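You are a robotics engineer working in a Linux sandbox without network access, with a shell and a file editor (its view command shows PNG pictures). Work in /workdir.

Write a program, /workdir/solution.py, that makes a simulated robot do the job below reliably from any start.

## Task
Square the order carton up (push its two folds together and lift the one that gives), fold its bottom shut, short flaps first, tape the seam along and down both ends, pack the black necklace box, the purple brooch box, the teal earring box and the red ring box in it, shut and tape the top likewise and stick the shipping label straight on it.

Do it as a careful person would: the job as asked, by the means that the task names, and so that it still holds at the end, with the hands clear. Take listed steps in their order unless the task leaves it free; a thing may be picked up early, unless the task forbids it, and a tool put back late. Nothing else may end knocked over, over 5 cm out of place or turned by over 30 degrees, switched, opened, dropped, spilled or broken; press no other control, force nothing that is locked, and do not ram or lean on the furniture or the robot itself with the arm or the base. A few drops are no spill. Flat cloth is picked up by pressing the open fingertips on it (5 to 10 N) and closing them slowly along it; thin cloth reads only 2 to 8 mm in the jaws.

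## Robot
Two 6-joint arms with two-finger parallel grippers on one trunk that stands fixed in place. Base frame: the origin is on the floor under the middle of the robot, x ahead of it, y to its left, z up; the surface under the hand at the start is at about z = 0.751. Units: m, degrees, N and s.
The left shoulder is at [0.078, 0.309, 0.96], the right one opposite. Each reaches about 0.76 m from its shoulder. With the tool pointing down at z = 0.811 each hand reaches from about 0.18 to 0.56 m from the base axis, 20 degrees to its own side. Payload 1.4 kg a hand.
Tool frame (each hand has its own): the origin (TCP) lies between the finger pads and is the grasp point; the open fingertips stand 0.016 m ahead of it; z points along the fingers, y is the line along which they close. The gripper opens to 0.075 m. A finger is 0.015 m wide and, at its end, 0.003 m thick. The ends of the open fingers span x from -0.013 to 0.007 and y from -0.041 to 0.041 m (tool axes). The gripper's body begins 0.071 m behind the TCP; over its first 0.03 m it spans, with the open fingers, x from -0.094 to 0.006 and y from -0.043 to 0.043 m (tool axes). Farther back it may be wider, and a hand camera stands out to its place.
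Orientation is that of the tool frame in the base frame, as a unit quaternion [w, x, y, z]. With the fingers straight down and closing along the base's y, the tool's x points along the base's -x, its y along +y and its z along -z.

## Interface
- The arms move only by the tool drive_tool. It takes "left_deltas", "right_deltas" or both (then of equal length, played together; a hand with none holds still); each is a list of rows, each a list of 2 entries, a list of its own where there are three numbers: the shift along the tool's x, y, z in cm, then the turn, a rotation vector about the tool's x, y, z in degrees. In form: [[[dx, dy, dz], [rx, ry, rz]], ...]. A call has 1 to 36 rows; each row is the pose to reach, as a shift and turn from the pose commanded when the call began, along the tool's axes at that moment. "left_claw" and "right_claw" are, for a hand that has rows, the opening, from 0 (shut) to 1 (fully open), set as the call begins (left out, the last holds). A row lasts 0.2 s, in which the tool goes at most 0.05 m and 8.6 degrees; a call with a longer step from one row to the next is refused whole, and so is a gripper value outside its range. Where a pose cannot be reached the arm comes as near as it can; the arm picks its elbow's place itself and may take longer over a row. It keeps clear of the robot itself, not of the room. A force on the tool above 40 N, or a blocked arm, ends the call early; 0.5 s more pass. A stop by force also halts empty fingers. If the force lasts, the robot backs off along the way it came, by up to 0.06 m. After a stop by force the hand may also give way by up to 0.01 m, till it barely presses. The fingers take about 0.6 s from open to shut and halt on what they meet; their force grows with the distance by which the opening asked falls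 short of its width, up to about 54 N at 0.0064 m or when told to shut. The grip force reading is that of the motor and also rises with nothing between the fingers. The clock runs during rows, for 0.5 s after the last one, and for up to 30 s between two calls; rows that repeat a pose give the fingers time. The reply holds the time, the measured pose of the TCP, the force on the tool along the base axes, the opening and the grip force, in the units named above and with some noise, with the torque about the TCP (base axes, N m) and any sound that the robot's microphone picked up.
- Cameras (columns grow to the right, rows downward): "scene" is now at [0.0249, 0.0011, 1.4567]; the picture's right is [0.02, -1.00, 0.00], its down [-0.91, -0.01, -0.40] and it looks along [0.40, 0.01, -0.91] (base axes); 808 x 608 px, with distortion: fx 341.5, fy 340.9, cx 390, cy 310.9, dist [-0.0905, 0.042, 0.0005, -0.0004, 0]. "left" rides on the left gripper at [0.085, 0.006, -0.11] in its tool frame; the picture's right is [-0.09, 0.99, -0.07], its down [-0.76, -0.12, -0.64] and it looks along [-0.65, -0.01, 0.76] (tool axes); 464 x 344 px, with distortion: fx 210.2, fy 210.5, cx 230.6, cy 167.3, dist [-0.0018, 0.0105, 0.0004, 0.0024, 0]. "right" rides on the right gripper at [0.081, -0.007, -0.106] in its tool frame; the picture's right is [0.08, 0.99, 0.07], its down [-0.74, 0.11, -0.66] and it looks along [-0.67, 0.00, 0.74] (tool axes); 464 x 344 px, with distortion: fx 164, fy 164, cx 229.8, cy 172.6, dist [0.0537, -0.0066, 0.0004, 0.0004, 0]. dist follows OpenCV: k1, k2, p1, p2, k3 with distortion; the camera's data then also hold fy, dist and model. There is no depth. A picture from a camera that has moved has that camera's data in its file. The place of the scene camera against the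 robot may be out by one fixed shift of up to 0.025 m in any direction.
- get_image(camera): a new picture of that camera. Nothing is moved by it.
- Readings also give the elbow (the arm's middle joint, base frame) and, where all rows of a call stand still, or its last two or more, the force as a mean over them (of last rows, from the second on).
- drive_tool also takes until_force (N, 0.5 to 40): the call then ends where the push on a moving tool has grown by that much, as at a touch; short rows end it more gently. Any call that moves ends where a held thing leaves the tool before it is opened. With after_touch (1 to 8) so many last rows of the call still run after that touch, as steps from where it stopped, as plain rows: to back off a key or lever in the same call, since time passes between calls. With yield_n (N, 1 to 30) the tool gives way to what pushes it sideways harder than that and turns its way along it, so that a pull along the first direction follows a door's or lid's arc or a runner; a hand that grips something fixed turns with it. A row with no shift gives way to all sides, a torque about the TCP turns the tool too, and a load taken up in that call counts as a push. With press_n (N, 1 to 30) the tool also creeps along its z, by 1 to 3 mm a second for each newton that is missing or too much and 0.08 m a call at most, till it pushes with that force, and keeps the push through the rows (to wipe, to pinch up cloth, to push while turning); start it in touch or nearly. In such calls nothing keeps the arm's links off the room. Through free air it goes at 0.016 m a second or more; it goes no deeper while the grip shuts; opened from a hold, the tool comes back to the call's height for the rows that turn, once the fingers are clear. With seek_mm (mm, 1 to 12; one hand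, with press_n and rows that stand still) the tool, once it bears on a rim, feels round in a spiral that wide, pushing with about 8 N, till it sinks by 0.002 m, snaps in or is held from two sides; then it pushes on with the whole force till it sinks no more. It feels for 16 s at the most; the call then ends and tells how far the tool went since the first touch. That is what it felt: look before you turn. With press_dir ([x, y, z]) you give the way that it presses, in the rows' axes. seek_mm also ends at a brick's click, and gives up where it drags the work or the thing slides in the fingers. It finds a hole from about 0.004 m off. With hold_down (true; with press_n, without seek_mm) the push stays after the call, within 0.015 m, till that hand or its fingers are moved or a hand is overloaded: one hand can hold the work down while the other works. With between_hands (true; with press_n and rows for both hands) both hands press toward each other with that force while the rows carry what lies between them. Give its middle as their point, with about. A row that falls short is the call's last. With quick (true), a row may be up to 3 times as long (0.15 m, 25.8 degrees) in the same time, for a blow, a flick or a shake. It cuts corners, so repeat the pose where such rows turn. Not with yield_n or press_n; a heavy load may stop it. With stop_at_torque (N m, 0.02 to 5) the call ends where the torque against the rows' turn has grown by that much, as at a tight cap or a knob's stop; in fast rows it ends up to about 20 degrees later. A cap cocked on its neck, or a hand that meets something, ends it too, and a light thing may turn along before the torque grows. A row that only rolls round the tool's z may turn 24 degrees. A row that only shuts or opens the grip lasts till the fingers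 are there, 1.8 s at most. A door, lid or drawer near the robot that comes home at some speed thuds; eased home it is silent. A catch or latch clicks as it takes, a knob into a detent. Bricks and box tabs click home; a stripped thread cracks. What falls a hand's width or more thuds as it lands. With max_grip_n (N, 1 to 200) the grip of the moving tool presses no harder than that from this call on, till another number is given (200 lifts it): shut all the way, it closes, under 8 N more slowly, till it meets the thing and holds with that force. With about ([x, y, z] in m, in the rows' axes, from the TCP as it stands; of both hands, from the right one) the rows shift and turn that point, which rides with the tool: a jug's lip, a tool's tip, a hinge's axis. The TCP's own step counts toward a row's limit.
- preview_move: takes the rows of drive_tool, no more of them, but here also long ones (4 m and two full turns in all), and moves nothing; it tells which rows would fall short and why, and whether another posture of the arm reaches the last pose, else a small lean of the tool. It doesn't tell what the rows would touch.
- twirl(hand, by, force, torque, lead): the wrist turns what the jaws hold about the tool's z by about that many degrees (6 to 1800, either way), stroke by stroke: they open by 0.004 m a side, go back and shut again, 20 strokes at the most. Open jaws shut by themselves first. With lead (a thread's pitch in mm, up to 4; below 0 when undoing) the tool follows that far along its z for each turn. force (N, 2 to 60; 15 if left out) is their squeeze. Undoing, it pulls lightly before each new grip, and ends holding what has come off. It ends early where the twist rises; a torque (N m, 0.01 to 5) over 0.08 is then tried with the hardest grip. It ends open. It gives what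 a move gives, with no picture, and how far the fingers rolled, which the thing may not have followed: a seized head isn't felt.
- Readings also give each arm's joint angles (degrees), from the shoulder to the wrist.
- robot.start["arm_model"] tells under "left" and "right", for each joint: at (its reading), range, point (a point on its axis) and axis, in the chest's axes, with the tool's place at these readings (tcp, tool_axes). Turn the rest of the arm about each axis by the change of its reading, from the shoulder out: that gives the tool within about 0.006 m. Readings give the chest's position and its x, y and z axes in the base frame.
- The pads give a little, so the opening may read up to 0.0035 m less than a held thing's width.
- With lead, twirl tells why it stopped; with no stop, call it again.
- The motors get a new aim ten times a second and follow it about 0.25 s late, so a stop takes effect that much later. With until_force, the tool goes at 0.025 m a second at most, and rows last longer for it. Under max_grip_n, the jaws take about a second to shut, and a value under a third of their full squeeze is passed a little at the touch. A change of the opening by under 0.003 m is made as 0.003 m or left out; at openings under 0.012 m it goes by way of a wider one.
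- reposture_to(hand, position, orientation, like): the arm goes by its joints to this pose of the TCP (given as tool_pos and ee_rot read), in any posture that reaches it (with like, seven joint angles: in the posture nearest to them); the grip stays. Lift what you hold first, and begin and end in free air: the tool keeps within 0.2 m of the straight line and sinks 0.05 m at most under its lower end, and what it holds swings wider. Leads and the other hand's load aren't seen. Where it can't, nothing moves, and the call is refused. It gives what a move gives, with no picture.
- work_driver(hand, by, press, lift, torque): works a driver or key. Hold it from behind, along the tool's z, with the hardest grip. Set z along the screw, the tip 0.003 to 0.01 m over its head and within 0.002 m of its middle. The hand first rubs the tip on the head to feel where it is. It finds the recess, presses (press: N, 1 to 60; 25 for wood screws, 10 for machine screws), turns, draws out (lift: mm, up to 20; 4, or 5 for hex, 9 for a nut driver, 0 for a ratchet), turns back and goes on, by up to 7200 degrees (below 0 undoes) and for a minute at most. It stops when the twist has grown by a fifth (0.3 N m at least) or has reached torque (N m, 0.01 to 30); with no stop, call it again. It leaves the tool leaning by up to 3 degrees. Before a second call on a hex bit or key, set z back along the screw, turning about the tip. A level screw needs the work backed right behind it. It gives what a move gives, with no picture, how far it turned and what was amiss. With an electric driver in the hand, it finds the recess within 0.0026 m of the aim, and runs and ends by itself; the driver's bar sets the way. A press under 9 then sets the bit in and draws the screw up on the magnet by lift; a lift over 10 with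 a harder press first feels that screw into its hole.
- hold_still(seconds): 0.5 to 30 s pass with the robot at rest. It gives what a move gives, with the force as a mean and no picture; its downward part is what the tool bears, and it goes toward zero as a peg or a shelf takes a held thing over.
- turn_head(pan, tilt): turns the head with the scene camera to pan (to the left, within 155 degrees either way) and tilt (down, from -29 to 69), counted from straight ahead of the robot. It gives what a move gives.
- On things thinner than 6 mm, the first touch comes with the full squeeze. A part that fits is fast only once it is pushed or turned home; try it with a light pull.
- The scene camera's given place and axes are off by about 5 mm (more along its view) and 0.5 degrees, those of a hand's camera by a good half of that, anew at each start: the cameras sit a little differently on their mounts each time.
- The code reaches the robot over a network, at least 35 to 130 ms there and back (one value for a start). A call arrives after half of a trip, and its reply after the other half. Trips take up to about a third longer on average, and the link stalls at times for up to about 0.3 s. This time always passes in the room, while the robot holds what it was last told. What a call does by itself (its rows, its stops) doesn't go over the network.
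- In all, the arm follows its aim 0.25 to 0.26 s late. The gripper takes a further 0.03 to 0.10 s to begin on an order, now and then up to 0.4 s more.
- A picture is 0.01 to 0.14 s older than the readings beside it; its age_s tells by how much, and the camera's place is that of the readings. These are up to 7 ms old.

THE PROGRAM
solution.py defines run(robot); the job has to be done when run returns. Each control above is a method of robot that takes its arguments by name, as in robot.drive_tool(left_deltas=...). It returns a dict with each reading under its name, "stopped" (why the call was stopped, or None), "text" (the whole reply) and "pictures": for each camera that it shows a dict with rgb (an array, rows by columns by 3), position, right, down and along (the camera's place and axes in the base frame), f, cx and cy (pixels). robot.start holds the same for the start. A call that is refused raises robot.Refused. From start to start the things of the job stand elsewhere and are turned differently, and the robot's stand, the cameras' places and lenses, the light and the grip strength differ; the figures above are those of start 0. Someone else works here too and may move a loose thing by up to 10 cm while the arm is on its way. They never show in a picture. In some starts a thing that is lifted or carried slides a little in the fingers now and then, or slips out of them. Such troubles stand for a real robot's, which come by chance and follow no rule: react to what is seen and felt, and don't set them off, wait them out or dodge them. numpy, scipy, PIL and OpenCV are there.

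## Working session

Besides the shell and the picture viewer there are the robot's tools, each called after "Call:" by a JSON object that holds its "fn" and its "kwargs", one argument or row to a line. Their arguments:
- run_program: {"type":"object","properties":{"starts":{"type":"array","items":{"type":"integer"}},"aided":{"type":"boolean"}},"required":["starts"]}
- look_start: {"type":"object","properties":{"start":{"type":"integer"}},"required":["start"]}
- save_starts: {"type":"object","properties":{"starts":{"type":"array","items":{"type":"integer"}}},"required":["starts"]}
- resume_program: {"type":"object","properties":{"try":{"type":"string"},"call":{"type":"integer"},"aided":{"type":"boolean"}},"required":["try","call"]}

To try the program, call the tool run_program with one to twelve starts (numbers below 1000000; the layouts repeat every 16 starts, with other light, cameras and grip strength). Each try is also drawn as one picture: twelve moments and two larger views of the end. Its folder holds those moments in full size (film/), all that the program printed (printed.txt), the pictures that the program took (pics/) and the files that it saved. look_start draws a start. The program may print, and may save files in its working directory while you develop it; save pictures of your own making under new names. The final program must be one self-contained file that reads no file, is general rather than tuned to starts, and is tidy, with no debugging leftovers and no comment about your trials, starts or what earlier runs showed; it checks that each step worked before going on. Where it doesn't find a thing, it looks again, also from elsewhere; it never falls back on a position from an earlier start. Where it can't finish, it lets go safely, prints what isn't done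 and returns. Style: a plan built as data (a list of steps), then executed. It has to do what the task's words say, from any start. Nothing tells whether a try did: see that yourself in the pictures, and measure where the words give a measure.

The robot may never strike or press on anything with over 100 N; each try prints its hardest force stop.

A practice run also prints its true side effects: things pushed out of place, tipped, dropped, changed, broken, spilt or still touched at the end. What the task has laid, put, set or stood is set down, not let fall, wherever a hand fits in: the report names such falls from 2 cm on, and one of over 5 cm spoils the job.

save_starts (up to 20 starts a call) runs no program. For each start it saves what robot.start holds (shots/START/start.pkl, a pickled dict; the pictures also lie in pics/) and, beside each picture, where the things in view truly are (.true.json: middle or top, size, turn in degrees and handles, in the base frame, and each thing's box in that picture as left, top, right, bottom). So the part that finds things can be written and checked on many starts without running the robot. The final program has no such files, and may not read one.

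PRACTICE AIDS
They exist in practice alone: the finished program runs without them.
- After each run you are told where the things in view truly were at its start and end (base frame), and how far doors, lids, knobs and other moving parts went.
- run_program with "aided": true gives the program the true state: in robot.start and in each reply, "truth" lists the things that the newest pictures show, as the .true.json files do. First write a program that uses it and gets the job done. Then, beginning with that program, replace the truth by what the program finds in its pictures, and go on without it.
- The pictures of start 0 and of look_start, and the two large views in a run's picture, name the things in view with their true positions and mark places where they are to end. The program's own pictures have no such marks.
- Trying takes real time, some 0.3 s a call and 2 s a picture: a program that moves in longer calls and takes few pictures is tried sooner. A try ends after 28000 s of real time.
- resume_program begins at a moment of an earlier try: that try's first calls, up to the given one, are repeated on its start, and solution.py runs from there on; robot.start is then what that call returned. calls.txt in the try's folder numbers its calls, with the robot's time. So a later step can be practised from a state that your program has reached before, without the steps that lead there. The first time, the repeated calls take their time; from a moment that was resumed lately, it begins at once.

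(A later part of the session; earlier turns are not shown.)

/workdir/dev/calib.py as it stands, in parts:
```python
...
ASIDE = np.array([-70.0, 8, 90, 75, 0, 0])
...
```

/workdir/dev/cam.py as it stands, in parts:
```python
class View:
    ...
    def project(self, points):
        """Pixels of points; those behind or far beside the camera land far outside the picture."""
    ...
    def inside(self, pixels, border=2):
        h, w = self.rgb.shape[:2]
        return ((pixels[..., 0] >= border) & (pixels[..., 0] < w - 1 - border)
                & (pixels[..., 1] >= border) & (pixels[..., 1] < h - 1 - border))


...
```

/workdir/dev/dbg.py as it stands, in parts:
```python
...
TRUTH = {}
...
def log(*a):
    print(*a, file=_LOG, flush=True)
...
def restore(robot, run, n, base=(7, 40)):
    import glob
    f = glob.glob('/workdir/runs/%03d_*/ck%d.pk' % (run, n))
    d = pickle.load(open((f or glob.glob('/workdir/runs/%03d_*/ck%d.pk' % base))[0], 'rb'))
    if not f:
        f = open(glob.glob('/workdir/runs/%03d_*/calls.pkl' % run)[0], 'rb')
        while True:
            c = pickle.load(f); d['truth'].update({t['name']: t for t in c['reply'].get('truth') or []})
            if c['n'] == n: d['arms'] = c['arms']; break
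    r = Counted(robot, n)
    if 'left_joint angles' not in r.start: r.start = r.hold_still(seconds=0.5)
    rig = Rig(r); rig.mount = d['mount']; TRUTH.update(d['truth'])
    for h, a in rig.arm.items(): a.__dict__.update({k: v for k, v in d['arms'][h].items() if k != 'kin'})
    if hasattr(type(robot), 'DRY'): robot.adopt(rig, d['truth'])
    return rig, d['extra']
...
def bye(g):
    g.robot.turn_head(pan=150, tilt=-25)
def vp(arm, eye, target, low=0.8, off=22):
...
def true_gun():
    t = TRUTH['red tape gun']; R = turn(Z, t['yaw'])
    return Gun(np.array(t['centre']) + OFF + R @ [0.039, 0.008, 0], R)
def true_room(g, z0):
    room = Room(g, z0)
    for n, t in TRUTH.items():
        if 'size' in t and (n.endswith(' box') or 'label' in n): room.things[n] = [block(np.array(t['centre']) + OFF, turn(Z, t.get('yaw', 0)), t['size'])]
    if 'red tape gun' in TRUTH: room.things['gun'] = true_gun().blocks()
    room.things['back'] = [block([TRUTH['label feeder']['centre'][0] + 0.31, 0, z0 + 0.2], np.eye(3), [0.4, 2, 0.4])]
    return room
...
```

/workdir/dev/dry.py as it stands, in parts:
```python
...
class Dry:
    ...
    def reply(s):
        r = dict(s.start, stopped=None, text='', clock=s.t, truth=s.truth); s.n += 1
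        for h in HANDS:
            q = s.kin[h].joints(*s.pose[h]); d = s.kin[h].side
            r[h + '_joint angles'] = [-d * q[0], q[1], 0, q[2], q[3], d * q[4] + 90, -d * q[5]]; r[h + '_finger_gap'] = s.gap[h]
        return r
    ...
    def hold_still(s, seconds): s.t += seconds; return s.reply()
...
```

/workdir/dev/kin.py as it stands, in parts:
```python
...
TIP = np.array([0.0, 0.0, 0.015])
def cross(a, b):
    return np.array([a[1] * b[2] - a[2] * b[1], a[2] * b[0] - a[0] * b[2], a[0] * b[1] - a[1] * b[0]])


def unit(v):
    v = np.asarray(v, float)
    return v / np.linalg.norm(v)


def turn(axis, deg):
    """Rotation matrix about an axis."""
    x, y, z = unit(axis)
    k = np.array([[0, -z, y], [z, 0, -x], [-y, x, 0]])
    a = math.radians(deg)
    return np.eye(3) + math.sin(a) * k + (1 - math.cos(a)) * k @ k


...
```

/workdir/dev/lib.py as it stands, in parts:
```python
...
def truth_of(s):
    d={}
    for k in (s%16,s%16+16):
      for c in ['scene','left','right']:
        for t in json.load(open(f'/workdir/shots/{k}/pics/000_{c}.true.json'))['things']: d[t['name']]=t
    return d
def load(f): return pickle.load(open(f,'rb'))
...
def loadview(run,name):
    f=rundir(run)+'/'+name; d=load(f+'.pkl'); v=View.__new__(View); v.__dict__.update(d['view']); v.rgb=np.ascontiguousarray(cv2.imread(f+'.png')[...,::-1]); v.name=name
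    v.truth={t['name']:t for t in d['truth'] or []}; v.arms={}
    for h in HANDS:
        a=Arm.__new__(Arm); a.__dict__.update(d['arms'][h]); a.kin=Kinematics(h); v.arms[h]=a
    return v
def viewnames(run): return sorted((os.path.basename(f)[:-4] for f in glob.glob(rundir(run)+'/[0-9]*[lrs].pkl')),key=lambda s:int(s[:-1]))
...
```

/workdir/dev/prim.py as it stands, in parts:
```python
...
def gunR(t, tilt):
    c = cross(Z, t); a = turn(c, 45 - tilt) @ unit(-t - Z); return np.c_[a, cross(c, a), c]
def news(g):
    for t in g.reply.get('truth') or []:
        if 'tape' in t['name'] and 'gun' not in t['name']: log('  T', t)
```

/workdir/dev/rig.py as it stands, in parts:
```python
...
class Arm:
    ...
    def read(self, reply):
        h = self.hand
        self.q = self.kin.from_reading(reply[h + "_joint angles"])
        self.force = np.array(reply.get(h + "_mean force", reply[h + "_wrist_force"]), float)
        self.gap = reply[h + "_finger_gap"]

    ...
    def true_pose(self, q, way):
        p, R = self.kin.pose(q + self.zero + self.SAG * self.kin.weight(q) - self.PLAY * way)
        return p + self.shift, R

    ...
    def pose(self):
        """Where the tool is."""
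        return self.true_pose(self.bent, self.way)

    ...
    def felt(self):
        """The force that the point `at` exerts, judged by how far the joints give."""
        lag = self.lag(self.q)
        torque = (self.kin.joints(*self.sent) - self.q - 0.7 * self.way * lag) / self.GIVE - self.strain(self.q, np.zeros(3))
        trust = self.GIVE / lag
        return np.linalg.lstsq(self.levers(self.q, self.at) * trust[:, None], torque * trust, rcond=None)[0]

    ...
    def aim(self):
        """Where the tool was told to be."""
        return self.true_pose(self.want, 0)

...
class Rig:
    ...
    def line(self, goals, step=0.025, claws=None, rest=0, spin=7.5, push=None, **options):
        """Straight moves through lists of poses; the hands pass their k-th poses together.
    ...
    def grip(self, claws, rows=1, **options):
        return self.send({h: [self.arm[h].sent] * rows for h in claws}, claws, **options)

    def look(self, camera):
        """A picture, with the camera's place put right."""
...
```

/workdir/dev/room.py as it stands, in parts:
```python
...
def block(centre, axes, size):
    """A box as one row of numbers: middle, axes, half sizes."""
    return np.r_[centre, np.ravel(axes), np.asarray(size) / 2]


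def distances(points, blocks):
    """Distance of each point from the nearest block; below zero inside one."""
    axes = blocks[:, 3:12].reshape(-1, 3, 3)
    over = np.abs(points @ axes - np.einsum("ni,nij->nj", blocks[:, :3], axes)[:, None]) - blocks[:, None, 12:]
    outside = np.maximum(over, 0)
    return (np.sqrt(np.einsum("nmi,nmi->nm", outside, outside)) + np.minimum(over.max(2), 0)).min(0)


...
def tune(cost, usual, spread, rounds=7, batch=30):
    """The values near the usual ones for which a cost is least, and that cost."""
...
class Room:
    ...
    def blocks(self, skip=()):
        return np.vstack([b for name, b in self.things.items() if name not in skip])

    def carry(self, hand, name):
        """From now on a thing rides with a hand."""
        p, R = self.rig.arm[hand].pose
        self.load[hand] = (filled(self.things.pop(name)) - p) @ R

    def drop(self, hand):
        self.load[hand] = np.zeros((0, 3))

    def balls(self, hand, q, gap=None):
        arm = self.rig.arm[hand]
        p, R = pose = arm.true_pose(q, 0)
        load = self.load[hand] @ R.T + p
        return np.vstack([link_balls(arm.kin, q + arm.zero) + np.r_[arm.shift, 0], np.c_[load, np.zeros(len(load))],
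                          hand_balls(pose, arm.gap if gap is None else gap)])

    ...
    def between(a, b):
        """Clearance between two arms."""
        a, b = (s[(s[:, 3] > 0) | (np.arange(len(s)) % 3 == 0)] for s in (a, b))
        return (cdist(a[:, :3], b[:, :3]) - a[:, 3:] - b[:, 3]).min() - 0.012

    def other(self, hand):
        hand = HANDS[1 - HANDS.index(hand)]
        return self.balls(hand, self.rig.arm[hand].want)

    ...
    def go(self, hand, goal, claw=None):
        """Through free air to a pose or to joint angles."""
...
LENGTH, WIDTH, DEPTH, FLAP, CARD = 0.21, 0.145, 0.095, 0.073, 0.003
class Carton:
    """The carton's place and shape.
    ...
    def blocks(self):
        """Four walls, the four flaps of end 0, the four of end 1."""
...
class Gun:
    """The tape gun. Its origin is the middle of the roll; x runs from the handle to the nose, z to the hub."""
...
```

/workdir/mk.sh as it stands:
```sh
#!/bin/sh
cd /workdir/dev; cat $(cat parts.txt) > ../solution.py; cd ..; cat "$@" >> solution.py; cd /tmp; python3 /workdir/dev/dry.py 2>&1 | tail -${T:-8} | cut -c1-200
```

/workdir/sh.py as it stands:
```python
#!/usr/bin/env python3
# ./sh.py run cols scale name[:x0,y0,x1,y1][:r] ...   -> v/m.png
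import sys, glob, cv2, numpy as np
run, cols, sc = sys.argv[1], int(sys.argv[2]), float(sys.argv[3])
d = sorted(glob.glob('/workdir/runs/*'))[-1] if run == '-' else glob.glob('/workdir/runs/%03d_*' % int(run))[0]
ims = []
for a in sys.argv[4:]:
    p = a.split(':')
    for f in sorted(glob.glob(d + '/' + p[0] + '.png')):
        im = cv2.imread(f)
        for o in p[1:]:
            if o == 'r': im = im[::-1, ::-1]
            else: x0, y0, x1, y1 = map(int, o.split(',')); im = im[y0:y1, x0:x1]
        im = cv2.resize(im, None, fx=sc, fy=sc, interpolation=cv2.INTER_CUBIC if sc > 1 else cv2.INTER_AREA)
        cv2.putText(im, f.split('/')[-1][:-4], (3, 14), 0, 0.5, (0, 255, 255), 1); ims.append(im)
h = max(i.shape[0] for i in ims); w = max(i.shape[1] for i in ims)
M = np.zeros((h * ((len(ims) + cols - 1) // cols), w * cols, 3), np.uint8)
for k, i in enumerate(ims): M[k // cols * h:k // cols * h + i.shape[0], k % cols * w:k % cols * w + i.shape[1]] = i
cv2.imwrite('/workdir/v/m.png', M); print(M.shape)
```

Call:
{"fn": "resume_program", "kwargs": {
  "try": "032_start3",
  "call": 163,
  "aided": true
}}

```text
start 3: the program ran to its end; ended at 234 s after 5 calls; force stops 0; side effects: order carton is still touched; order carton front bottom is still touched; picture: runs/033_start3/film.png
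truly, at the start (base frame, m): order carton middle [0.466, -0.13, 0.746], turned -87.0 degrees; black necklace box middle [0.392, 0.201, 0.759], turned -120.0 degrees; order carton inside top [0.424, -0.132, 0.82], turned -87.0 degrees; purple brooch box middle [0.351, 0.082, 0.761], turned -90.0 degrees; teal earring box middle [0.457, 0.096, 0.76], turned -101.0 degrees; red ring box middle [0.498, 0.204, 0.765], turned -83.0 degrees; shipping label middle [0.595, 0.101, 0.82], turned -95.0 degrees; order carton left bottom flap middle [0.384, -0.101, 0.752], turned to 0.0 degrees (shut 90.0, open 0.0); order carton front bottom flap middle [0.382, -0.133, 0.746], turned to 0.0 degrees (shut 90.0, open 0.0); order carton left wall middle [0.465, -0.097, 0.752], turned to 2.0 degrees (shut 90.0, open 0.0); order carton back bottom flap middle [0.389, -0.278, 0.755], turned to 0.0 degrees (shut 90.0, open 0.0); order carton back wall middle [0.473, -0.274, 0.755], turned to 178.0 degrees (shut 90.0, open 0.0); order carton left top flap middle [0.545, -0.093, 0.752], turned to 0.0 degrees (shut 90.0, open 0.0); order carton front top flap middle [0.55, -0.126, 0.746], turned to 0.0 degrees (shut 90.0, open 0.0); order carton back top flap middle [0.557, -0.271, 0.755], turned to 0.0 degrees (shut 90.0, open 0.0); label feeder middle [0.621, 0.098, 0.782], turned -95.0 degrees
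truly, at the end (base frame, m): order carton middle [0.411, -0.177, 0.865], turned -53.0 degrees; order carton inside top [0.47, -0.132, 0.908], turned -53.0 degrees; order carton right wall middle [0.537, -0.22, 0.865], turned to 87.3 degrees (shut 90.0, open 0.0); order carton left bottom flap middle [0.428, -0.08, 0.904], turned to 98.0 degrees (shut 90.0, open 0.0); order carton right bottom flap middle [0.516, -0.19, 0.905], turned to 97.5 degrees (shut 90.0, open 0.0); order carton left wall middle [0.408, -0.05, 0.865], turned to 87.3 degrees (shut 90.0, open 0.0); order carton front bottom flap middle [0.44, -0.155, 0.913], turned to 90.5 degrees (shut 90.0, open 0.0); order carton right top flap middle [0.536, -0.219, 0.785], turned to 1.0 degrees (shut 90.0, open 0.0); order carton back bottom flap middle [0.504, -0.115, 0.913], turned to 90.5 degrees (shut 90.0, open 0.0); order carton left top flap middle [0.407, -0.05, 0.785], turned to -0.5 degrees (shut 90.0, open 0.0); order carton front top flap middle [0.41, -0.178, 0.781], turned to -1.7 degrees (shut 90.0, open 0.0); red tape gun middle [0.551, -0.458, 0.774], turned 37.0 degrees; leaflet middle [0.878, -0.311, 0.939], turned -88.0 degrees
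truly, parts that move: order carton left bottom flap turns from 90 (shut) to 0 (open) degrees: 0 at the start, 0 to 98.1 on the way, 98 at the end; order carton front bottom flap turns from 90 (shut) to 0 (open) degrees: 0 at the start, 0 to 90.5 on the way, 90.5 at the end; order carton left wall turns from 90 (shut) to 0 (open) degrees: 2 at the start, 2 to 87.3 on the way, 87.3 at the end; order carton back bottom flap turns from 90 (shut) to 0 (open) degrees: 0 at the start, 0 to 90.5 on the way, 90.5 at the end; order carton back wall turns from 90 (shut) to 0 (open) degrees: 178 at the start, 92.7 to 178 on the way, 92.7 at the end; order carton left top flap turns from 90 (shut) to 0 (open) degrees: 0 at the start, -0.5 to 0 on the way, -0.5 at the end; order carton front top flap turns from 90 (shut) to 0 (open) degrees: 0 at the start, -1.7 to 0.9 on the way, -1.7 at the end; order carton back top flap turns from 90 (shut) to 0 (open) degrees: 0 at the start, 0 to 1.9 on the way, 1.6 at the end
```

```bash
cd /workdir && ./lg 10 200; ./sh.py - 2 1.6 '*r:r' '*l:r'
```

```text
/workdir/runs/033_start3/
#164 t=227 r[511 -287 883] e[0 0 -3] f[0 0 0] g44.7  C[0.402,-0.196,0.865] y-47 t90 fbf=90 ftf=1 gun[0.551,-0.458,0.774] y37 t0 kbf=90 ktf=1.6 label[0.592,0.126,0.82] y-123 t0 lbf=98 lw=87
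PIC 165r rbf=98 rtf=1
#166 t=231 l[351 -114 914] e[1 -8 12] f[1 1 -3] g32.5  C[0.411,-0.177,0.865] y-53 t90 ftf=-1.7
PIC 167l 
CHECKPOINT taped 167
(550, 1484, 3)
```

View /workdir/v/m.png

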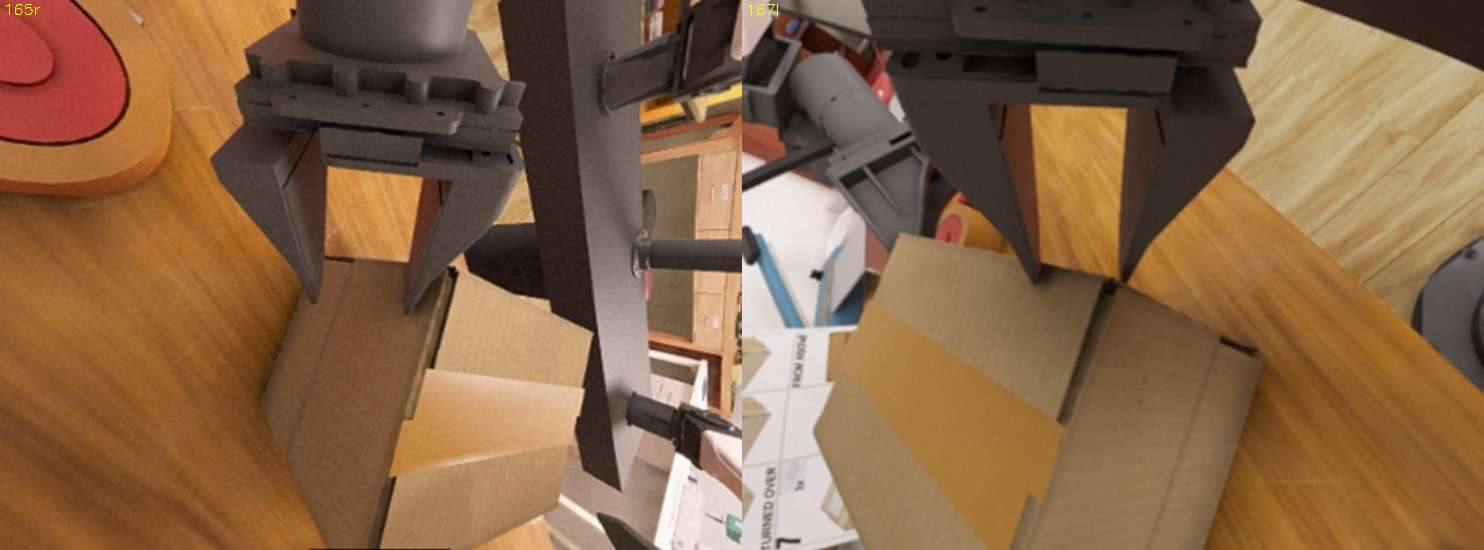

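```bash
cd /workdir && cut -c1-200 runs/029_*/log.txt; ls v | head -80; ls runs; cat dev/lib.py | head -80
```

```text
PIC 126s C[0.408,-0.224,0.865] y-47 t90 fbf=90 ftf=1.5 gun[0.547,-0.455,0.89] y33 t1 kbf=90 lbf=98 ltf=-1 lw=87 rbf=98 rtf=1
[0.166 0.031 0.07 ] [-0.004  0.295  0.526]
#127 t=164 r[576 -295 1045] e[-3 0 -5] f[1 0 -1] g22.0  gun[0.588,-0.311,1.013] y-48 t90 ltf=0
   roller s -150 c 3 z -49 F [-0.3 -0.7 -1.2]
PIC 128s 
#129 t=166 r[556 -272 1048] e[1 -2 -2] f[0 0 0] g22.0  gun[0.569,-0.289,1.015] y-49 t90
   roller s -123 c 2 z -47 F [ 0.3 -0.1  0.2]
#130 t=167 r[557 -271 1048] e[1 -2 -2] f[-2 2 0] g22.0  
   roller s -123 c 1 z -47 F [3.2 0.1 0.3]
#131 t=169 r[557 -271 1074] e[2 -1 -1] f[-3 2 2] g22.0  C[0.407,-0.224,0.865] y-47 t90 gun[0.569,-0.288,1.041] y-47 t90
   roller s -123 c -1 z -21 F [3.4 0.8 1.5]
#132 t=170 r[556 -267 1100] e[0 2 5] f[-2 2 0] g22.0 heard: rip C[0.408,-0.224,0.865] y-47 t90 gun[0.567,-0.284,1.067] y-44 t90
   roller s -118 c -3 z 5 F [ 2.7 -0.3 -0.1]
#133 t=172 r[542 -250 1103] e[-11 16 0] f[-1 0 -3] g22.0 heard: rip gun[0.55,-0.263,1.068] y-15 t90
   roller s -79 c -3 z 11 F [ 0.6  0.4 -2.8]
#134 t=173 r[535 -245 1104] e[-10 13 -3] f[0 0 -5] g22.0 heard: rip gun[0.543,-0.258,1.068] y-54 t90
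   roller s -73 c -0 z 11 F [ 0.1 -0.  -5.2]
PIC 135s 
#136 t=174 r[520 -229 1105] e[-9 11 -2] f[0 0 -5] g22.0 heard: rip gun[0.529,-0.243,1.069] y-49 t90
   roller s -53 c -0 z 12 F [ 0.4  0.1 -4.8]
#137 t=177 r[487 -193 1105] e[-8 10 -2] f[0 0 -5] g22.0 heard: rip gun[0.496,-0.207,1.069] y-49 t90
   roller s -5 c -0 z 12 F [ 0.4  0.1 -4.6]
PIC 138s 
PIC 139l ktf=1.5
PIC 140r label[0.592,0.126,0.82] y-123 t0
CHECKPOINT taping 140
a.png
b.png
c.png
m.png
m1.png
starts0.png
starts1.png
starts2.png
starts3.png
002_start0
003_start0
005_start3
006_start15
007_start3
008_start3
009_start3
010_start3
011_start3
012_start3
013_start3
014_start3
015_start3
016_start3
017_start3
018_start3
019_start3
020_start3
021_start3
022_start3
023_start3
024_start3
025_start3
026_start3
027_start3
028_start3
029_start3
030_start3
031_start3
032_start3
033_start3
# offline helper: loads the dev pieces into one namespace
import os, pickle, json, glob, sys
for _f in open('/workdir/dev/parts.txt').read().split():
    exec(compile(open('/workdir/dev/'+_f).read(), '/workdir/dev/'+_f, 'exec'))
def draw(im, view, segs, col=(0,255,0), sc=1):
    for a,b in segs:
        px=view.project(np.linspace(a,b,12))
        if np.abs(px).max()<3000: cv2.polylines(im,[np.round(((px+0.5)*sc-0.5)*16).astype(np.int32)],False,col,1,cv2.LINE_AA,4)
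def big(view, sc=1):
    return cv2.resize(view.rgb,None,fx=sc,fy=sc,interpolation=cv2.INTER_CUBIC)
def sheet(ims, cols, name):
    h=max(i.shape[0] for i in ims); w=max(i.shape[1] for i in ims)
    M=np.zeros((h*((len(ims)+cols-1)//cols),w*cols,3),np.uint8)
    for k,i in enumerate(ims):
        if i.ndim==2: i=np.dstack([i]*3)
        M[k//cols*h:k//cols*h+i.shape[0],k%cols*w:k%cols*w+i.shape[1]]=i
    cv2.imwrite('/workdir/v/'+name+'.png',M[...,::-1])
def loop(P): return [(P[i],P[(i+1)%len(P)]) for i in range(len(P))]
def truth_of(s):
    d={}
    for k in (s%16,s%16+16):
      for c in ['scene','left','right']:
        for t in json.load(open(f'/workdir/shots/{k}/pics/000_{c}.true.json'))['things']: d[t['name']]=t
    return d
def load(f): return pickle.load(open(f,'rb'))
def rundir(n): return glob.glob('/workdir/runs/%03d_*'%n)[0]
def loadview(run,name):
    f=rundir(run)+'/'+name; d=load(f+'.pkl'); v=View.__new__(View); v.__dict__.update(d['view']); v.rgb=np.ascontiguousarray(cv2.imread(f+'.png')[...,::-1]); v.name=name
    v.truth={t['name']:t for t in d['truth'] or []}; v.arms={}
    for h in HANDS:
        a=Arm.__new__(Arm); a.__dict__.update(d['arms'][h]); a.kin=Kinematics(h); v.arms[h]=a
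    return v
def viewnames(run): return sorted((os.path.basename(f)[:-4] for f in glob.glob(rundir(run)+'/[0-9]*[lrs].pkl')),key=lambda s:int(s[:-1]))
def loadcalls(run):
    out=[]
    with open(rundir(run)+'/calls.pkl','rb') as f:
        while True:
            try: out.append(pickle.load(f))
            except EOFError: return out
class FakeRobot:
    class Refused(Exception): pass
    def __init__(s,n=0): s.start=load(f'/workdir/shots/{n}/start.pkl')
def ortho(v, o, e1, e2, r1, r2, res=0.0003):
    A,B=np.meshgrid(np.arange(r1[0],r1[1],res), np.arange(r2[1],r2[0],-res))
    px=v.project(o+A[...,None]*e1+B[...,None]*e2).astype(np.float32)
    im=cv2.remap(v.rgb,px,None,cv2.INTER_CUBIC)
    im=(255*(im/255.)**0.7).astype(np.uint8)
    for a in np.arange(math.ceil(r1[0]*100),r1[1]*100):
        for b in np.arange(math.ceil(r2[0]*100),r2[1]*100):
            p=(int((a/100-r1[0])/res),int((r2[1]-b/100)/res)); cv2.circle(im,p,2 if a%5==0 and b%5==0 else 1,(0,255,0) if a%5==0 or b%5==0 else (0,160,255),-1)
            if a%5==0 and b%5==0: cv2.putText(im,'%d,%d'%(a,b),p,0,0.4,(255,255,255))
    return im
```

```bash
cd /workdir && python3 - <<'EOF'
exec(open('dev/lib.py').read())
T=truth_of(3)
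for n,t in T.items():
    if 'carton' not in n: print(t)
best=[]
for s in range(32):
  for c in ['scene','left','right']:
    for t in json.load(open(f'/workdir/shots/{s}/pics/000_{c}.true.json'))['things']:
        if t['name']=='leaflet':
            b=t.get('box') or t.get('pixels') or t
            best.append((s,c,b))
print(best[:40])
print(json.load(open(f'/workdir/shots/3/pics/000_scene.true.json')).keys())
for n,t in T.items():
    if n in('order carton','order carton inside'): print(t)
EOF
```

```text
{'name': 'black necklace box', 'centre': [0.392, 0.201, 0.759], 'size': [0.042, 0.125, 0.028], 'yaw': -120.0, 'tilt': 0, 'foot_top_z': [0.745, 0.773], 'box': [351, 71, 447, 145]}
{'name': 'purple brooch box', 'centre': [0.351, 0.082, 0.761], 'size': [0.054, 0.085, 0.032], 'yaw': -90.0, 'tilt': 0, 'foot_top_z': [0.745, 0.777], 'box': [309, 52, 375, 116]}
{'name': 'teal earring box', 'centre': [0.457, 0.096, 0.76], 'size': [0.05, 0.07, 0.03], 'yaw': -101.0, 'tilt': 0, 'foot_top_z': [0.745, 0.775], 'box': [298, 118, 346, 159]}
{'name': 'red ring box', 'centre': [0.498, 0.204, 0.765], 'size': [0.048, 0.048, 0.04], 'yaw': -83.0, 'tilt': 0, 'foot_top_z': [0.745, 0.785], 'box': [345, 143, 388, 174]}
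{'name': 'shipping label', 'centre': [0.595, 0.101, 0.82], 'size': [0.076, 0.114, 0.0], 'yaw': -95.0, 'tilt': 0, 'foot_top_z': [0.819, 0.821]}
{'name': 'label feeder', 'centre': [0.621, 0.099, 0.782], 'size': [0.12, 0.118, 0.075], 'yaw': -95.0, 'tilt': 0, 'foot_top_z': [0.745, 0.82], 'box': [264, 176, 333, 225]}
[]
dict_keys(['time_s', 'things'])
{'name': 'order carton', 'centre': [0.466, -0.129, 0.746], 'size': [0.21, 0.095, 0.003], 'yaw': -87.0, 'tilt': 0, 'foot_top_z': [0.745, 0.748]}
{'name': 'order carton inside', 'top': [0.424, -0.131, 0.82], 'size': [0.198, 0.133], 'yaw': -87.0}
```

```bash
cd /workdir && python3 - <<'EOF'
exec(open('dev/lib.py').read())
res=[]
for d in sorted(glob.glob('runs/*')):
    r=int(d.split('/')[1][:3])
    try: names=viewnames(r)
    except Exception: continue
    for n in names:
        try: v=loadview(r,n)
        except Exception as e: continue
        t=v.truth.get('leaflet')
        if t:
            c=np.array(t['centre']); u=turn(Z,t['yaw'])@X
            P=np.array([c+a*0.15*u+b*0.1*Z for a in(-1,1) for b in (-1,1)])
            px=v.project(P)
            res.append((round(np.linalg.norm(px[0]-px[1])*np.linalg.norm(px[0]-px[2])),int(v.inside(px).sum()),r,n))
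            tt=t
print(tt)
print(sorted(res,reverse=True)[:30])
EOF
```

```text
{'name': 'leaflet', 'centre': [0.878, -0.311, 0.939], 'size': [0.3, 0.214, 0.389], 'yaw': -88.0, 'tilt': 0, 'foot_top_z': [0.745, 1.134]}
[(88483394, 0, 16, '042r'), (8275, 4, 23, '069s'), (8275, 4, 22, '075s'), (8275, 4, 22, '069s')]
```

```bash
cd /workdir && cat > dev/exp26.py <<'EOF'
def run(robot):
    g, ex = restore(robot, 31, 148, base=(29, 140)); z0 = ex['z0']; RG = ex['RG']; c = Carton(**ex['c'])
    room = true_room(g, z0); room.things['carton'] = c.blocks(); del room.things['gun']
    A, L = g.arm['right'], g.arm['left']
    t = -c.R[:, 0]; top = c.p + (DEPTH / 2 + 0.002) * Z; n = c.R[:, 1]
    def at(s, z, tilt):
        R = gunR(t, tilt) @ RG; return top + s * t + z * Z - R @ A.at, R
    def where():
        p, R = A.pose; d = p + R @ A.at - top; k = cross(Z, t); a = (R @ RG.T)[:, 0]
        log('   roller s %.0f c %.0f z %.0f tilt %.0f' % (1000 * d @ t, 1000 * d @ k, 1000 * d[2], math.degrees(math.atan2(-a[2], -a @ t))), 'F', np.round([A.felt @ t, A.felt @ k, A.felt[2]], 1)); news(g)
    def mv(ps, F, **k):
        g.line({'right': [at(*p) for p in ps], 'left': L.aim}, push={'right': F[0] * t + F[1] * Z, 'left': -14 * Z - 0.6 * F[0] * t}, **{'step': 0.006, **k}); where()
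    for F in (5, 7, 10):
        mv([(0.119, -0.012, 22)], (-F, 0), step=0.006, rest=1)
        mv([(0.119, -0.06, 22)], (-F, -0.5))
        if 'rip' in g.reply['text'].split('heard')[-1][:20]: break
    mv([(0.15, -0.055, 22)], (0, 0)); mv([(0.17, 0.1, 40)], (0, 0), step=0.03)
    g.line({'left': L.aim}, rest=1, push={'left': 0 * Z}); g.line({'left': (L.aim[0] + 0.04 * Z, L.aim[1])})
    p, R = A.pose; room.things['gun'] = Gun(p + R @ A.at - R @ RG.T @ Gun.ROLLER, R @ RG.T).blocks(); room.carry('right', 'gun')
    room.go('right', ASIDE + [15, 0, -10, -20, 0, 0]); g.look('scene')
    del room.things['back']
    for z in (1.06, 0.97):
        room.go('left', vp(L, np.array([0.55, -0.17, z]), np.array([0.9, -0.311, z - 0.05]), low=0.93)); g.look('left')
    bye(g)
EOF
./mk.sh dev/prim.py dev/exp26.py
```

```text
    room.go('left', vp(L, np.array([0.55, -0.17, z]), np.array([0.9, -0.311, z - 0.05]), low=0.93)); g.look('left')
    ~~~~~~~^^^^^^^^^^^^^^^^^^^^^^^^^^^^^^^^^^^^^^^^^^^^^^^^^^^^^^^^^^^^^^^^^^^^^^^^^^^^^^^^^^^^^^^^
  File "/workdir/solution.py", line 804, in go
    goal = arm.joints(goal) if isinstance(goal, tuple) else np.array(goal, float)
           ~~~~~~~~~~^^^^^^
  File "/workdir/solution.py", line 224, in joints
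    raise Trouble(f"the {self.hand} arm is too short for a move")
<run_path>.Trouble: the left arm is too short for a move
```

```bash
cd /workdir && cat >> dev/dbg.py <<'EOF'
def peek(g, room, h, eye, target):
    A = g.arm[h]; blocks = room.blocks(); other = room.other(h)
    def cost(q):
        if (q < A.kin.LOW + 6).any() or (q > A.kin.HIGH - 6).any() or q[2] < 25: return 1e4
        p, R = A.true_pose(q, 0); e = p + R @ [0.083, 0, -0.108]; d = R @ turn(Y, -25) @ Z
        b = room.balls(h, q); k = min((distances(b[:, :3], blocks) - b[:, 3]).min(), room.between(b, other))
        return np.sum((e - eye) ** 2) / 0.02 ** 2 + np.sum((d - unit(target - e)) ** 2) / 0.08 ** 2 + 300 * max(0, 1 - k / 0.035) ** 2
    q, k = tune(cost, A.USUAL, [40, 30, 35, 50, 50, 70], 16, 60); log('peek', q, k)
    room.go(h, q); g.robot.hold_still(seconds=0.5); return g.look(h)
EOF
sed -i "s/room.go('left', vp(L, np.array(\[0.55, -0.17, z\]), np.array(\[0.9, -0.311, z - 0.05\]), low=0.93)); g.look('left')/peek(g, room, 'right', np.array([0.68, -0.3, z]), np.array([0.9, -0.311, z - 0.05]))/" dev/exp26.py
python3 - <<'EOF'
s=open('/workdir/dev/exp26.py').read()
s=s.replace("""    room.go('right', ASIDE + [15, 0, -10, -20, 0, 0]); g.look('scene')
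    del room.things['back']
""","""    import glob
    TRUTH['red tape gun'] = pickle.load(open(glob.glob('/workdir/runs/007_*/ck40.pk')[0], 'rb'))['truth']['red tape gun']; G = true_gun()
    R = turn(Z, 6) @ G.R @ RG; pose = G.at([-0.039, 0, 0]) + R @ RG.T @ (Gun.ROLLER + [0.039, 0, 0]) - R @ A.at, R; above = pose[0] + 0.07 * Z, R
    room.go('right', above); g.line({'right': (pose[0] + 0.004 * Z, R)}, step=0.015); A.weight = 0; g.line({'right': pose}, rest=1)
    g.grip({'right': 0.6}); room.drop('right'); A.at = TIP; g.line({'right': above}); room.things['gun'] = G.blocks()
    g.look('scene')
    room.things['back'] = [block([0.98, 0, z0 + 0.2], np.eye(3), [0.4, 2, 0.4])]
""").replace("(1.06, 0.97)","(1.08, 0.98, 0.9)")
open('/workdir/dev/exp26.py','w').write(s)
EOF
./mk.sh dev/prim.py dev/exp26.py
```

```text
   roller s 60 c 57 z 41 tilt 9 F [-0.9  0.4 -3. ]
   roller s 58 c 60 z -17 tilt 8 F [-1.   0.4 -2.7]
   roller s 149 c 1 z -41 tilt 21 F [-1.3 -0.9 -2.9]
   roller s 165 c -4 z 124 tilt 41 F [-0.1  0.3 -3. ]
peek [-8.399 43.385 61.287 -2.073 13.621 55.167] 22.11319482347156
peek [ 1.053 46.455 61.986  2.519 -5.977  4.144] 23.244670429806753
peek [ -5.465  51.688  70.509 -11.178   8.528  24.882] 22.619722139499853
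dry ok: 27 calls, 38 s
```

Call:
{"fn": "resume_program", "kwargs": {
  "try": "031_start3",
  "call": 148,
  "aided": true
}}

```text
start 3: the program ran to its end; ended at 240 s after 23 calls; force stops 0; side effects: none; picture: runs/034_start3/film.png
truly, at the start (base frame, m): order carton middle [0.466, -0.13, 0.746], turned -87.0 degrees; black necklace box middle [0.392, 0.201, 0.759], turned -120.0 degrees; order carton inside top [0.424, -0.132, 0.82], turned -87.0 degrees; purple brooch box middle [0.351, 0.082, 0.761], turned -90.0 degrees; teal earring box middle [0.457, 0.096, 0.76], turned -101.0 degrees; red ring box middle [0.498, 0.204, 0.765], turned -83.0 degrees; shipping label middle [0.595, 0.101, 0.82], turned -95.0 degrees; order carton left bottom flap middle [0.384, -0.101, 0.752], turned to 0.0 degrees (shut 90.0, open 0.0); order carton front bottom flap middle [0.382, -0.133, 0.746], turned to 0.0 degrees (shut 90.0, open 0.0); order carton left wall middle [0.465, -0.097, 0.752], turned to 2.0 degrees (shut 90.0, open 0.0); order carton back bottom flap middle [0.389, -0.278, 0.755], turned to 0.0 degrees (shut 90.0, open 0.0); order carton back wall middle [0.473, -0.274, 0.755], turned to 178.0 degrees (shut 90.0, open 0.0); order carton left top flap middle [0.545, -0.093, 0.752], turned to 0.0 degrees (shut 90.0, open 0.0); order carton front top flap middle [0.55, -0.126, 0.746], turned to 0.0 degrees (shut 90.0, open 0.0); order carton back top flap middle [0.557, -0.271, 0.755], turned to 0.0 degrees (shut 90.0, open 0.0); label feeder middle [0.621, 0.098, 0.782], turned -95.0 degrees
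truly, at the end (base frame, m): order carton back bottom flap middle [0.497, -0.156, 0.913], turned to 90.5 degrees (shut 90.0, open 0.0); order carton back wall middle [0.524, -0.131, 0.865], turned to 92.7 degrees (shut 90.0, open 0.0); order carton front bottom flap middle [0.439, -0.204, 0.913], turned to 90.5 degrees (shut 90.0, open 0.0); order carton left wall middle [0.394, -0.104, 0.865], turned to 87.3 degrees (shut 90.0, open 0.0); leaflet middle [0.878, -0.311, 0.939], turned -88.0 degrees; order carton back top flap middle [0.523, -0.131, 0.781], turned to 1.8 degrees (shut 90.0, open 0.0); order carton left top flap middle [0.394, -0.104, 0.785], turned to -0.5 degrees (shut 90.0, open 0.0); red tape gun middle [0.554, -0.457, 0.774], turned 38.0 degrees; label printer print button middle [0.871, -0.114, 0.832], slid to -0.0 (shut 0.0, open 0.002); label printer power button middle [0.871, -0.046, 0.832], slid to -0.0 (shut 0.0, open 0.002); label printer middle [0.89, -0.081, 0.787], turned -90.0 degrees; label printer lid middle [0.945, -0.08, 0.843], turned to -0.0 degrees (shut 0.0, open 100.0); impulse sealer jaw middle [0.921, -0.64, 0.894], turned to -0.0 degrees (shut 0.0, open 24.0); impulse sealer middle [0.879, -0.626, 0.795], turned -90.0 degrees
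truly, parts that move: order carton left bottom flap turns from 90 (shut) to 0 (open) degrees: 0 at the start, 0 to 98.2 on the way, 98.2 at the end; order carton front bottom flap turns from 90 (shut) to 0 (open) degrees: 0 at the start, 0 to 90.5 on the way, 90.5 at the end; order carton left wall turns from 90 (shut) to 0 (open) degrees: 2 at the start, 2 to 87.3 on the way, 87.3 at the end; order carton back bottom flap turns from 90 (shut) to 0 (open) degrees: 0 at the start, 0 to 90.5 on the way, 90.5 at the end; order carton back wall turns from 90 (shut) to 0 (open) degrees: 178 at the start, 92.7 to 178 on the way, 92.7 at the end; order carton left top flap turns from 90 (shut) to 0 (open) degrees: 0 at the start, -0.5 to 0 on the way, -0.5 at the end; order carton front top flap turns from 90 (shut) to 0 (open) degrees: 0 at the start, 0 to 0.9 on the way, 0.9 at the end; order carton back top flap turns from 90 (shut) to 0 (open) degrees: 0 at the start, 0 to 2.1 on the way, 1.8 at the end
```

```bash
cd /workdir && ./lg 40 200; ./sh.py - 2 2 '*s:300,200,620,520' '*r:r'
```

```text
/workdir/runs/034_start3/
#149 t=199 l[485 -107 925] e[-7 4 -1] f[-1 1 -14] g32.0 r[281 28 993] e[2 -4 -2] f[2 -3 1] g21.7 heard: rip C[0.413,-0.23,0.865] y-46 t90 fbf=90 gun[0.309,-0.005,0.997] y-49 t89 kbf=90 ktf=1.8 label[0
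   roller s 112 c 4 z -10 tilt 21 F [-3.5  0.4  0.5]
#150 t=201 l[485 -107 925] e[-7 4 0] f[-1 1 -14] g32.0 r[280 29 945] e[1 -3 -2] f[3 -3 -1] g21.7 heard: rip gun[0.309,-0.005,0.949] y-49 t89
   roller s 114 c 3 z -58 tilt 20 F [-4.2  0.1 -0.6]
#151 t=203 l[489 -109 925] e[-3 2 0] f[0 -1 -14] g32.0 r[257 55 950] e[-1 0 -2] f[0 0 0] g21.7  gun[0.287,0.021,0.953] y-48 t90
   roller s 150 c 1 z -56 tilt 22 F [ 0.  -0.1  0.2]
#152 t=204 l[489 -109 925] e[-3 2 0] f[0 0 -14] g32.0 r[269 42 1153] e[0 0 2] f[0 0 0] g22.0 the left forearm leant on something, up to 5 N / heard: snap gun[0.294,0.013,1.141] y-47 t91
   roller s 171 c -1 z 101 tilt 41 F [-0.2  0.2 -0.4]
#153 t=206 l[489 -110 925] e[-3 1 0] f[0 0 -1] g32.0  
#154 t=207 l[489 -111 968] e[-2 0 3] f[0 1 -1] g32.0  
#155 t=217 r[522 -493 1037] e[-6 3 202] f[0 0 0] g21.7  gun[0.527,-0.455,1.018] y58 t49
#156 t=219 r[527 -496 830] e[-2 0 -5] f[-1 0 1] g21.7  gun[0.552,-0.457,0.84] y34 t1
#157 t=220 r[528 -498 767] e[-1 -1 -2] f[0 0 0] g21.7  gun[0.554,-0.458,0.776] y34 t1
#158 t=221 r[527 -497 765] e[-2 -1 0] f[0 0 0] g21.7  gun[0.554,-0.458,0.775] y34 t1
#159 t=222 r[527 -497 765] e[-2 -1 0] f[0 0 0] g44.7  gun[0.553,-0.457,0.774] y38 t0
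#160 t=223 r[530 -497 835] e[1 -1 0] f[0 0 1] g44.7  gun[0.554,-0.457,0.774] y38 t0
PIC 161s lbf=98
peek [ -7.186  41.059  72.993 -11.784   6.671  91.204] 22.848584275397535
#162 t=227 r[725 -324 1063] e[-1 1 -2] f[0 0 0] g44.7  ftf=1
PIC 164r 
peek [  3.996  48.719  59.582   3.979 -11.268 -14.381] 21.8236821634276
#165 t=233 r[728 -297 982] e[-1 1 0] f[1 0 -1] g44.7  
PIC 167r 
peek [ -3.389  50.249  72.919 -12.562   4.315  14.579] 24.531240756726483
#168 t=236 r[722 -319 916] e[-1 -1 -4] f[-1 0 0] g44.7  
PIC 170r 
(1376, 1856, 3)
```

View /workdir/v/m.png

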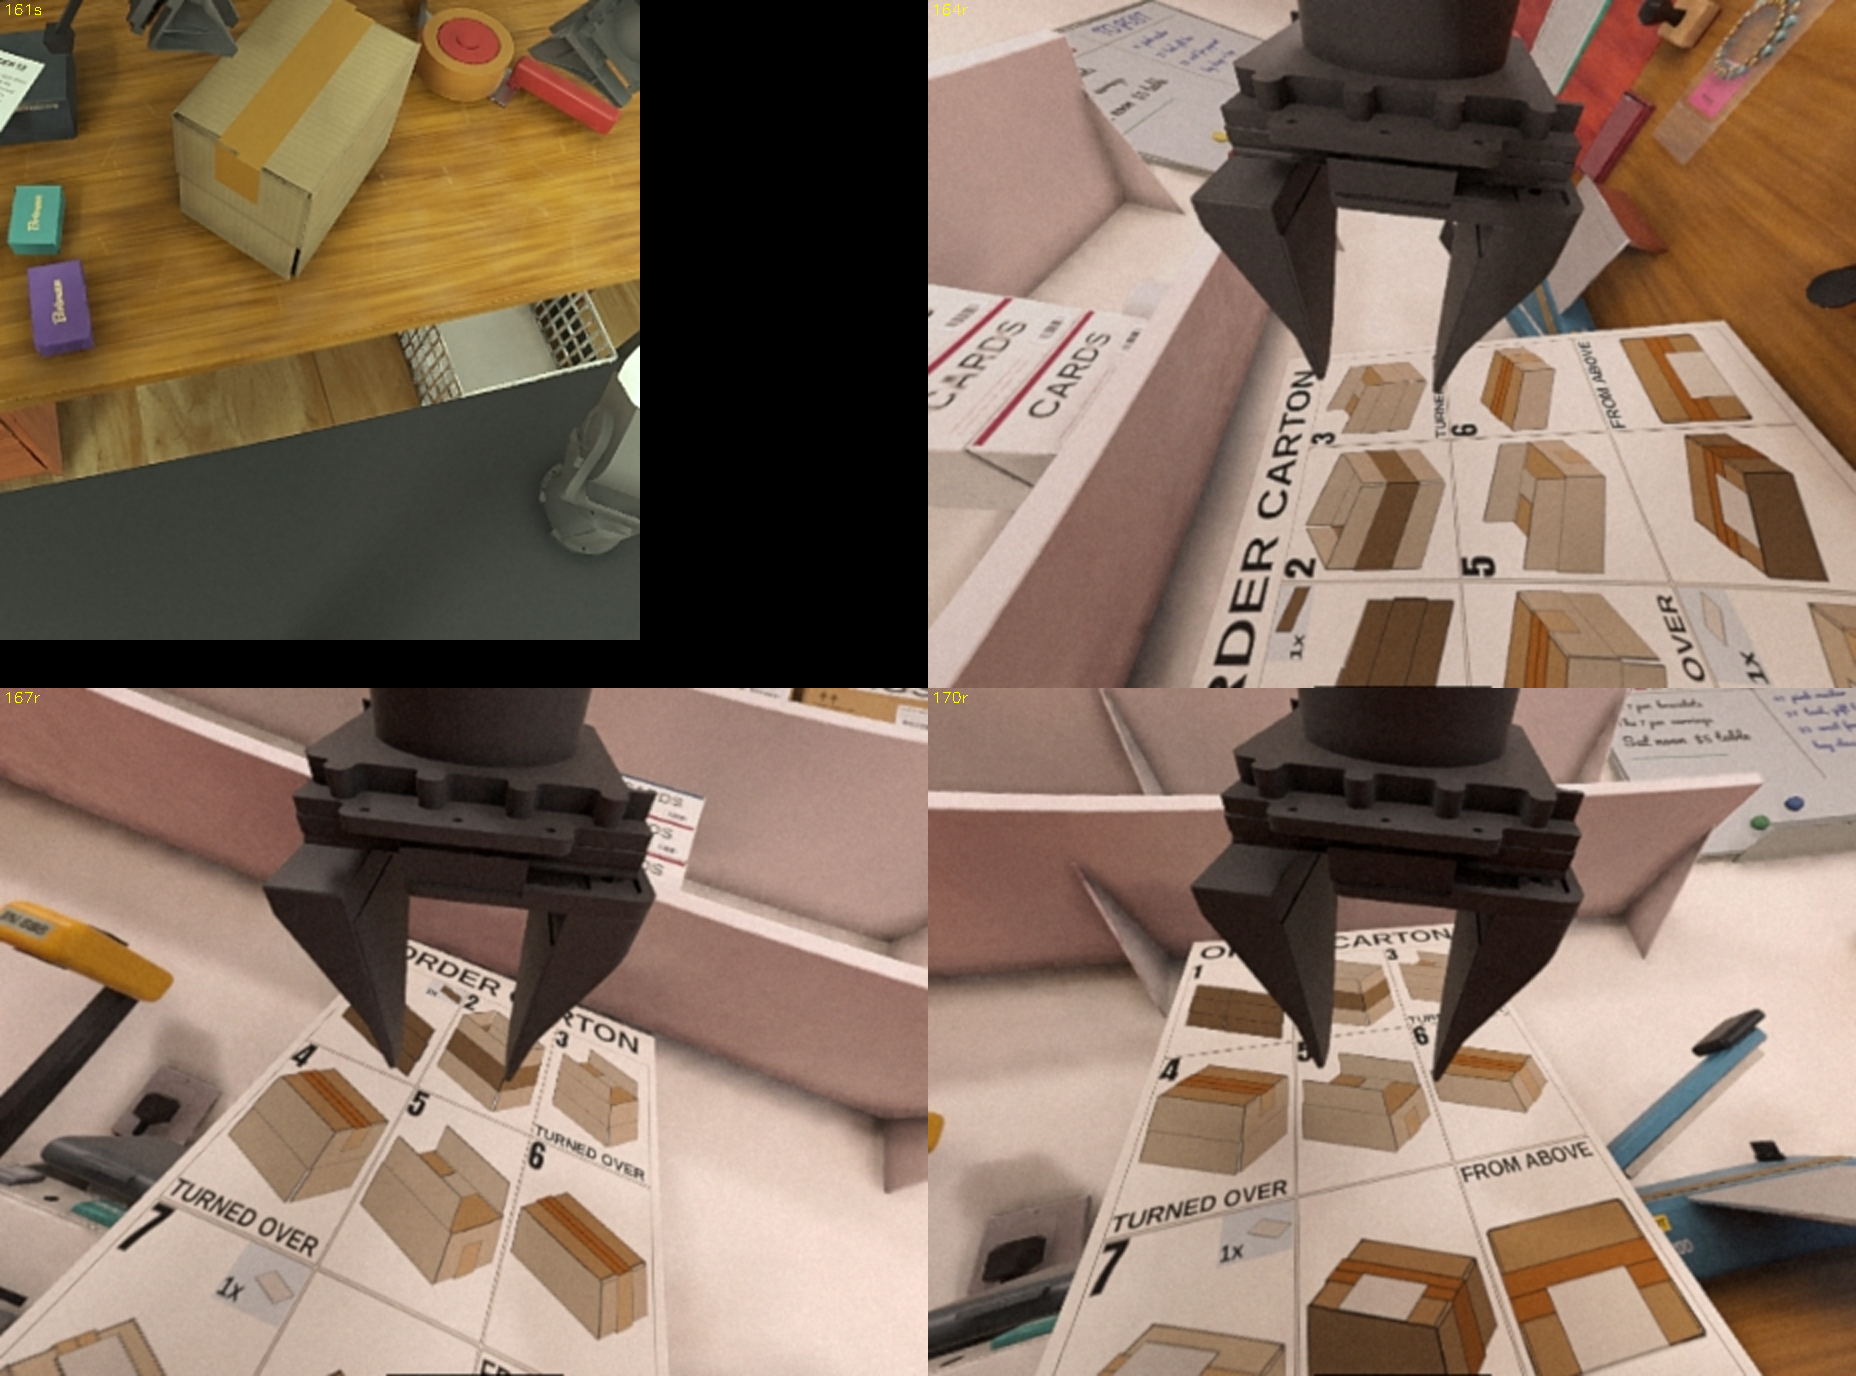

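```bash
cd /workdir && cat > dev/exp27.py <<'EOF'
def run(robot):
    g, ex = restore(robot, 29, 130, base=(29, 140)); z0 = ex['z0']; RG = ex['RG']; c = Carton(**ex['c'])
    A, L = g.arm['right'], g.arm['left']
    t = -c.R[:, 0]; top = c.p + (DEPTH / 2 + 0.002) * Z; n = c.R[:, 1]
    def at(s, z, tilt):
        R = gunR(t, tilt) @ RG; return top + s * t + z * Z - R @ A.at, R
    def where():
        p, R = A.pose; d = p + R @ A.at - top; k = cross(Z, t); a = (R @ RG.T)[:, 0]
        log('   roller s %.0f c %.0f z %.0f tilt %.0f' % (1000 * d @ t, 1000 * d @ k, 1000 * d[2], math.degrees(math.atan2(-a[2], -a @ t))), 'F', np.round([A.felt @ t, A.felt @ k, A.felt[2]], 1), 'read', round(A.force @ t, 1), round(L.force @ t, 1), L.force[2])
    def mv(ps, F, **k):
        g.line({'right': [at(*p) for p in ps]}, push={'right': F[0] * t + F[1] * Z}, **{'step': 0.006, **k}); where()
    for F in (4, 5, 6, 7.5, 9):
        mv([(-0.122, -0.055, 85)], (F, 0), rest=2)
        mv([(-0.122, -0.025, 85)], (F, 0))
        if 'heard' in g.reply['text']: break
    mv([(-0.122, -0.012, 85)], (F, 0))
    mv([(-0.122, -0.04, 85)], (F, 0))
    for F in (7, 9, 11): mv([(-0.122, -0.04, 85)], (F, 0), rest=3)
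    bye(g)
EOF
./mk.sh dev/prim.py dev/exp27.py | tail -1
```

```text
dry ok: 16 calls, 23 s
```

Call:
{"fn": "resume_program", "kwargs": {
  "try": "029_start3",
  "call": 130,
  "aided": true
}}

```text
start 3: the program ran to its end; ended at 180 s after 8 calls; force stops 0; side effects: order carton back bottom is still touched; order carton front bottom is still touched; order gun is still touched; picture: runs/035_start3/film.png
truly, at the start (base frame, m): order carton middle [0.466, -0.13, 0.746], turned -87.0 degrees; black necklace box middle [0.392, 0.201, 0.759], turned -120.0 degrees; order carton inside top [0.424, -0.132, 0.82], turned -87.0 degrees; purple brooch box middle [0.351, 0.082, 0.761], turned -90.0 degrees; teal earring box middle [0.457, 0.096, 0.76], turned -101.0 degrees; red ring box middle [0.498, 0.204, 0.765], turned -83.0 degrees; shipping label middle [0.595, 0.101, 0.82], turned -95.0 degrees; order carton left bottom flap middle [0.384, -0.101, 0.752], turned to 0.0 degrees (shut 90.0, open 0.0); order carton front bottom flap middle [0.382, -0.133, 0.746], turned to 0.0 degrees (shut 90.0, open 0.0); order carton left wall middle [0.465, -0.097, 0.752], turned to 2.0 degrees (shut 90.0, open 0.0); order carton back bottom flap middle [0.389, -0.278, 0.755], turned to 0.0 degrees (shut 90.0, open 0.0); order carton back wall middle [0.473, -0.274, 0.755], turned to 178.0 degrees (shut 90.0, open 0.0); order carton left top flap middle [0.545, -0.093, 0.752], turned to 0.0 degrees (shut 90.0, open 0.0); order carton front top flap middle [0.55, -0.126, 0.746], turned to 0.0 degrees (shut 90.0, open 0.0); order carton back top flap middle [0.557, -0.271, 0.755], turned to 0.0 degrees (shut 90.0, open 0.0); label feeder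 middle [0.621, 0.098, 0.782], turned -95.0 degrees
truly, at the end (base frame, m): order carton middle [0.336, -0.154, 0.865], turned -43.0 degrees; order carton inside top [0.387, -0.1, 0.908], turned -43.0 degrees; shipping label middle [0.592, 0.126, 0.82], turned -123.0 degrees; order carton back bottom flap middle [0.417, -0.077, 0.913], turned to 90.5 degrees (shut 90.0, open 0.0); order carton front bottom flap middle [0.361, -0.127, 0.913], turned to 90.5 degrees (shut 90.0, open 0.0); red tape gun middle [0.52, -0.245, 0.997], turned 151.0 degrees; order carton back wall middle [0.442, -0.05, 0.865], turned to 92.7 degrees (shut 90.0, open 0.0); order carton left bottom flap middle [0.337, -0.055, 0.904], turned to 98.3 degrees (shut 90.0, open 0.0); order carton left wall middle [0.311, -0.029, 0.865], turned to 87.3 degrees (shut 90.0, open 0.0); order carton back top flap middle [0.442, -0.051, 0.781], turned to 0.9 degrees (shut 90.0, open 0.0); order carton left top flap middle [0.311, -0.029, 0.785], turned to -0.5 degrees (shut 90.0, open 0.0); leaflet middle [0.878, -0.311, 0.939], turned -88.0 degrees
truly, parts that move: order carton left bottom flap turns from 90 (shut) to 0 (open) degrees: 0 at the start, 0 to 98.3 on the way, 98.3 at the end; order carton front bottom flap turns from 90 (shut) to 0 (open) degrees: 0 at the start, 0 to 90.5 on the way, 90.5 at the end; order carton left wall turns from 90 (shut) to 0 (open) degrees: 2 at the start, 2 to 87.3 on the way, 87.3 at the end; order carton back bottom flap turns from 90 (shut) to 0 (open) degrees: 0 at the start, 0 to 90.5 on the way, 90.5 at the end; order carton back wall turns from 90 (shut) to 0 (open) degrees: 178 at the start, 92.7 to 178 on the way, 92.7 at the end; order carton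 left top flap turns from 90 (shut) to 0 (open) degrees: 0 at the start, -0.6 to 0 on the way, -0.5 at the end; order carton front top flap turns from 90 (shut) to 0 (open) degrees: 0 at the start, 0 to 1.5 on the way, 1.4 at the end; order carton back top flap turns from 90 (shut) to 0 (open) degrees: 0 at the start, 0 to 1.5 on the way, 0.9 at the end
```

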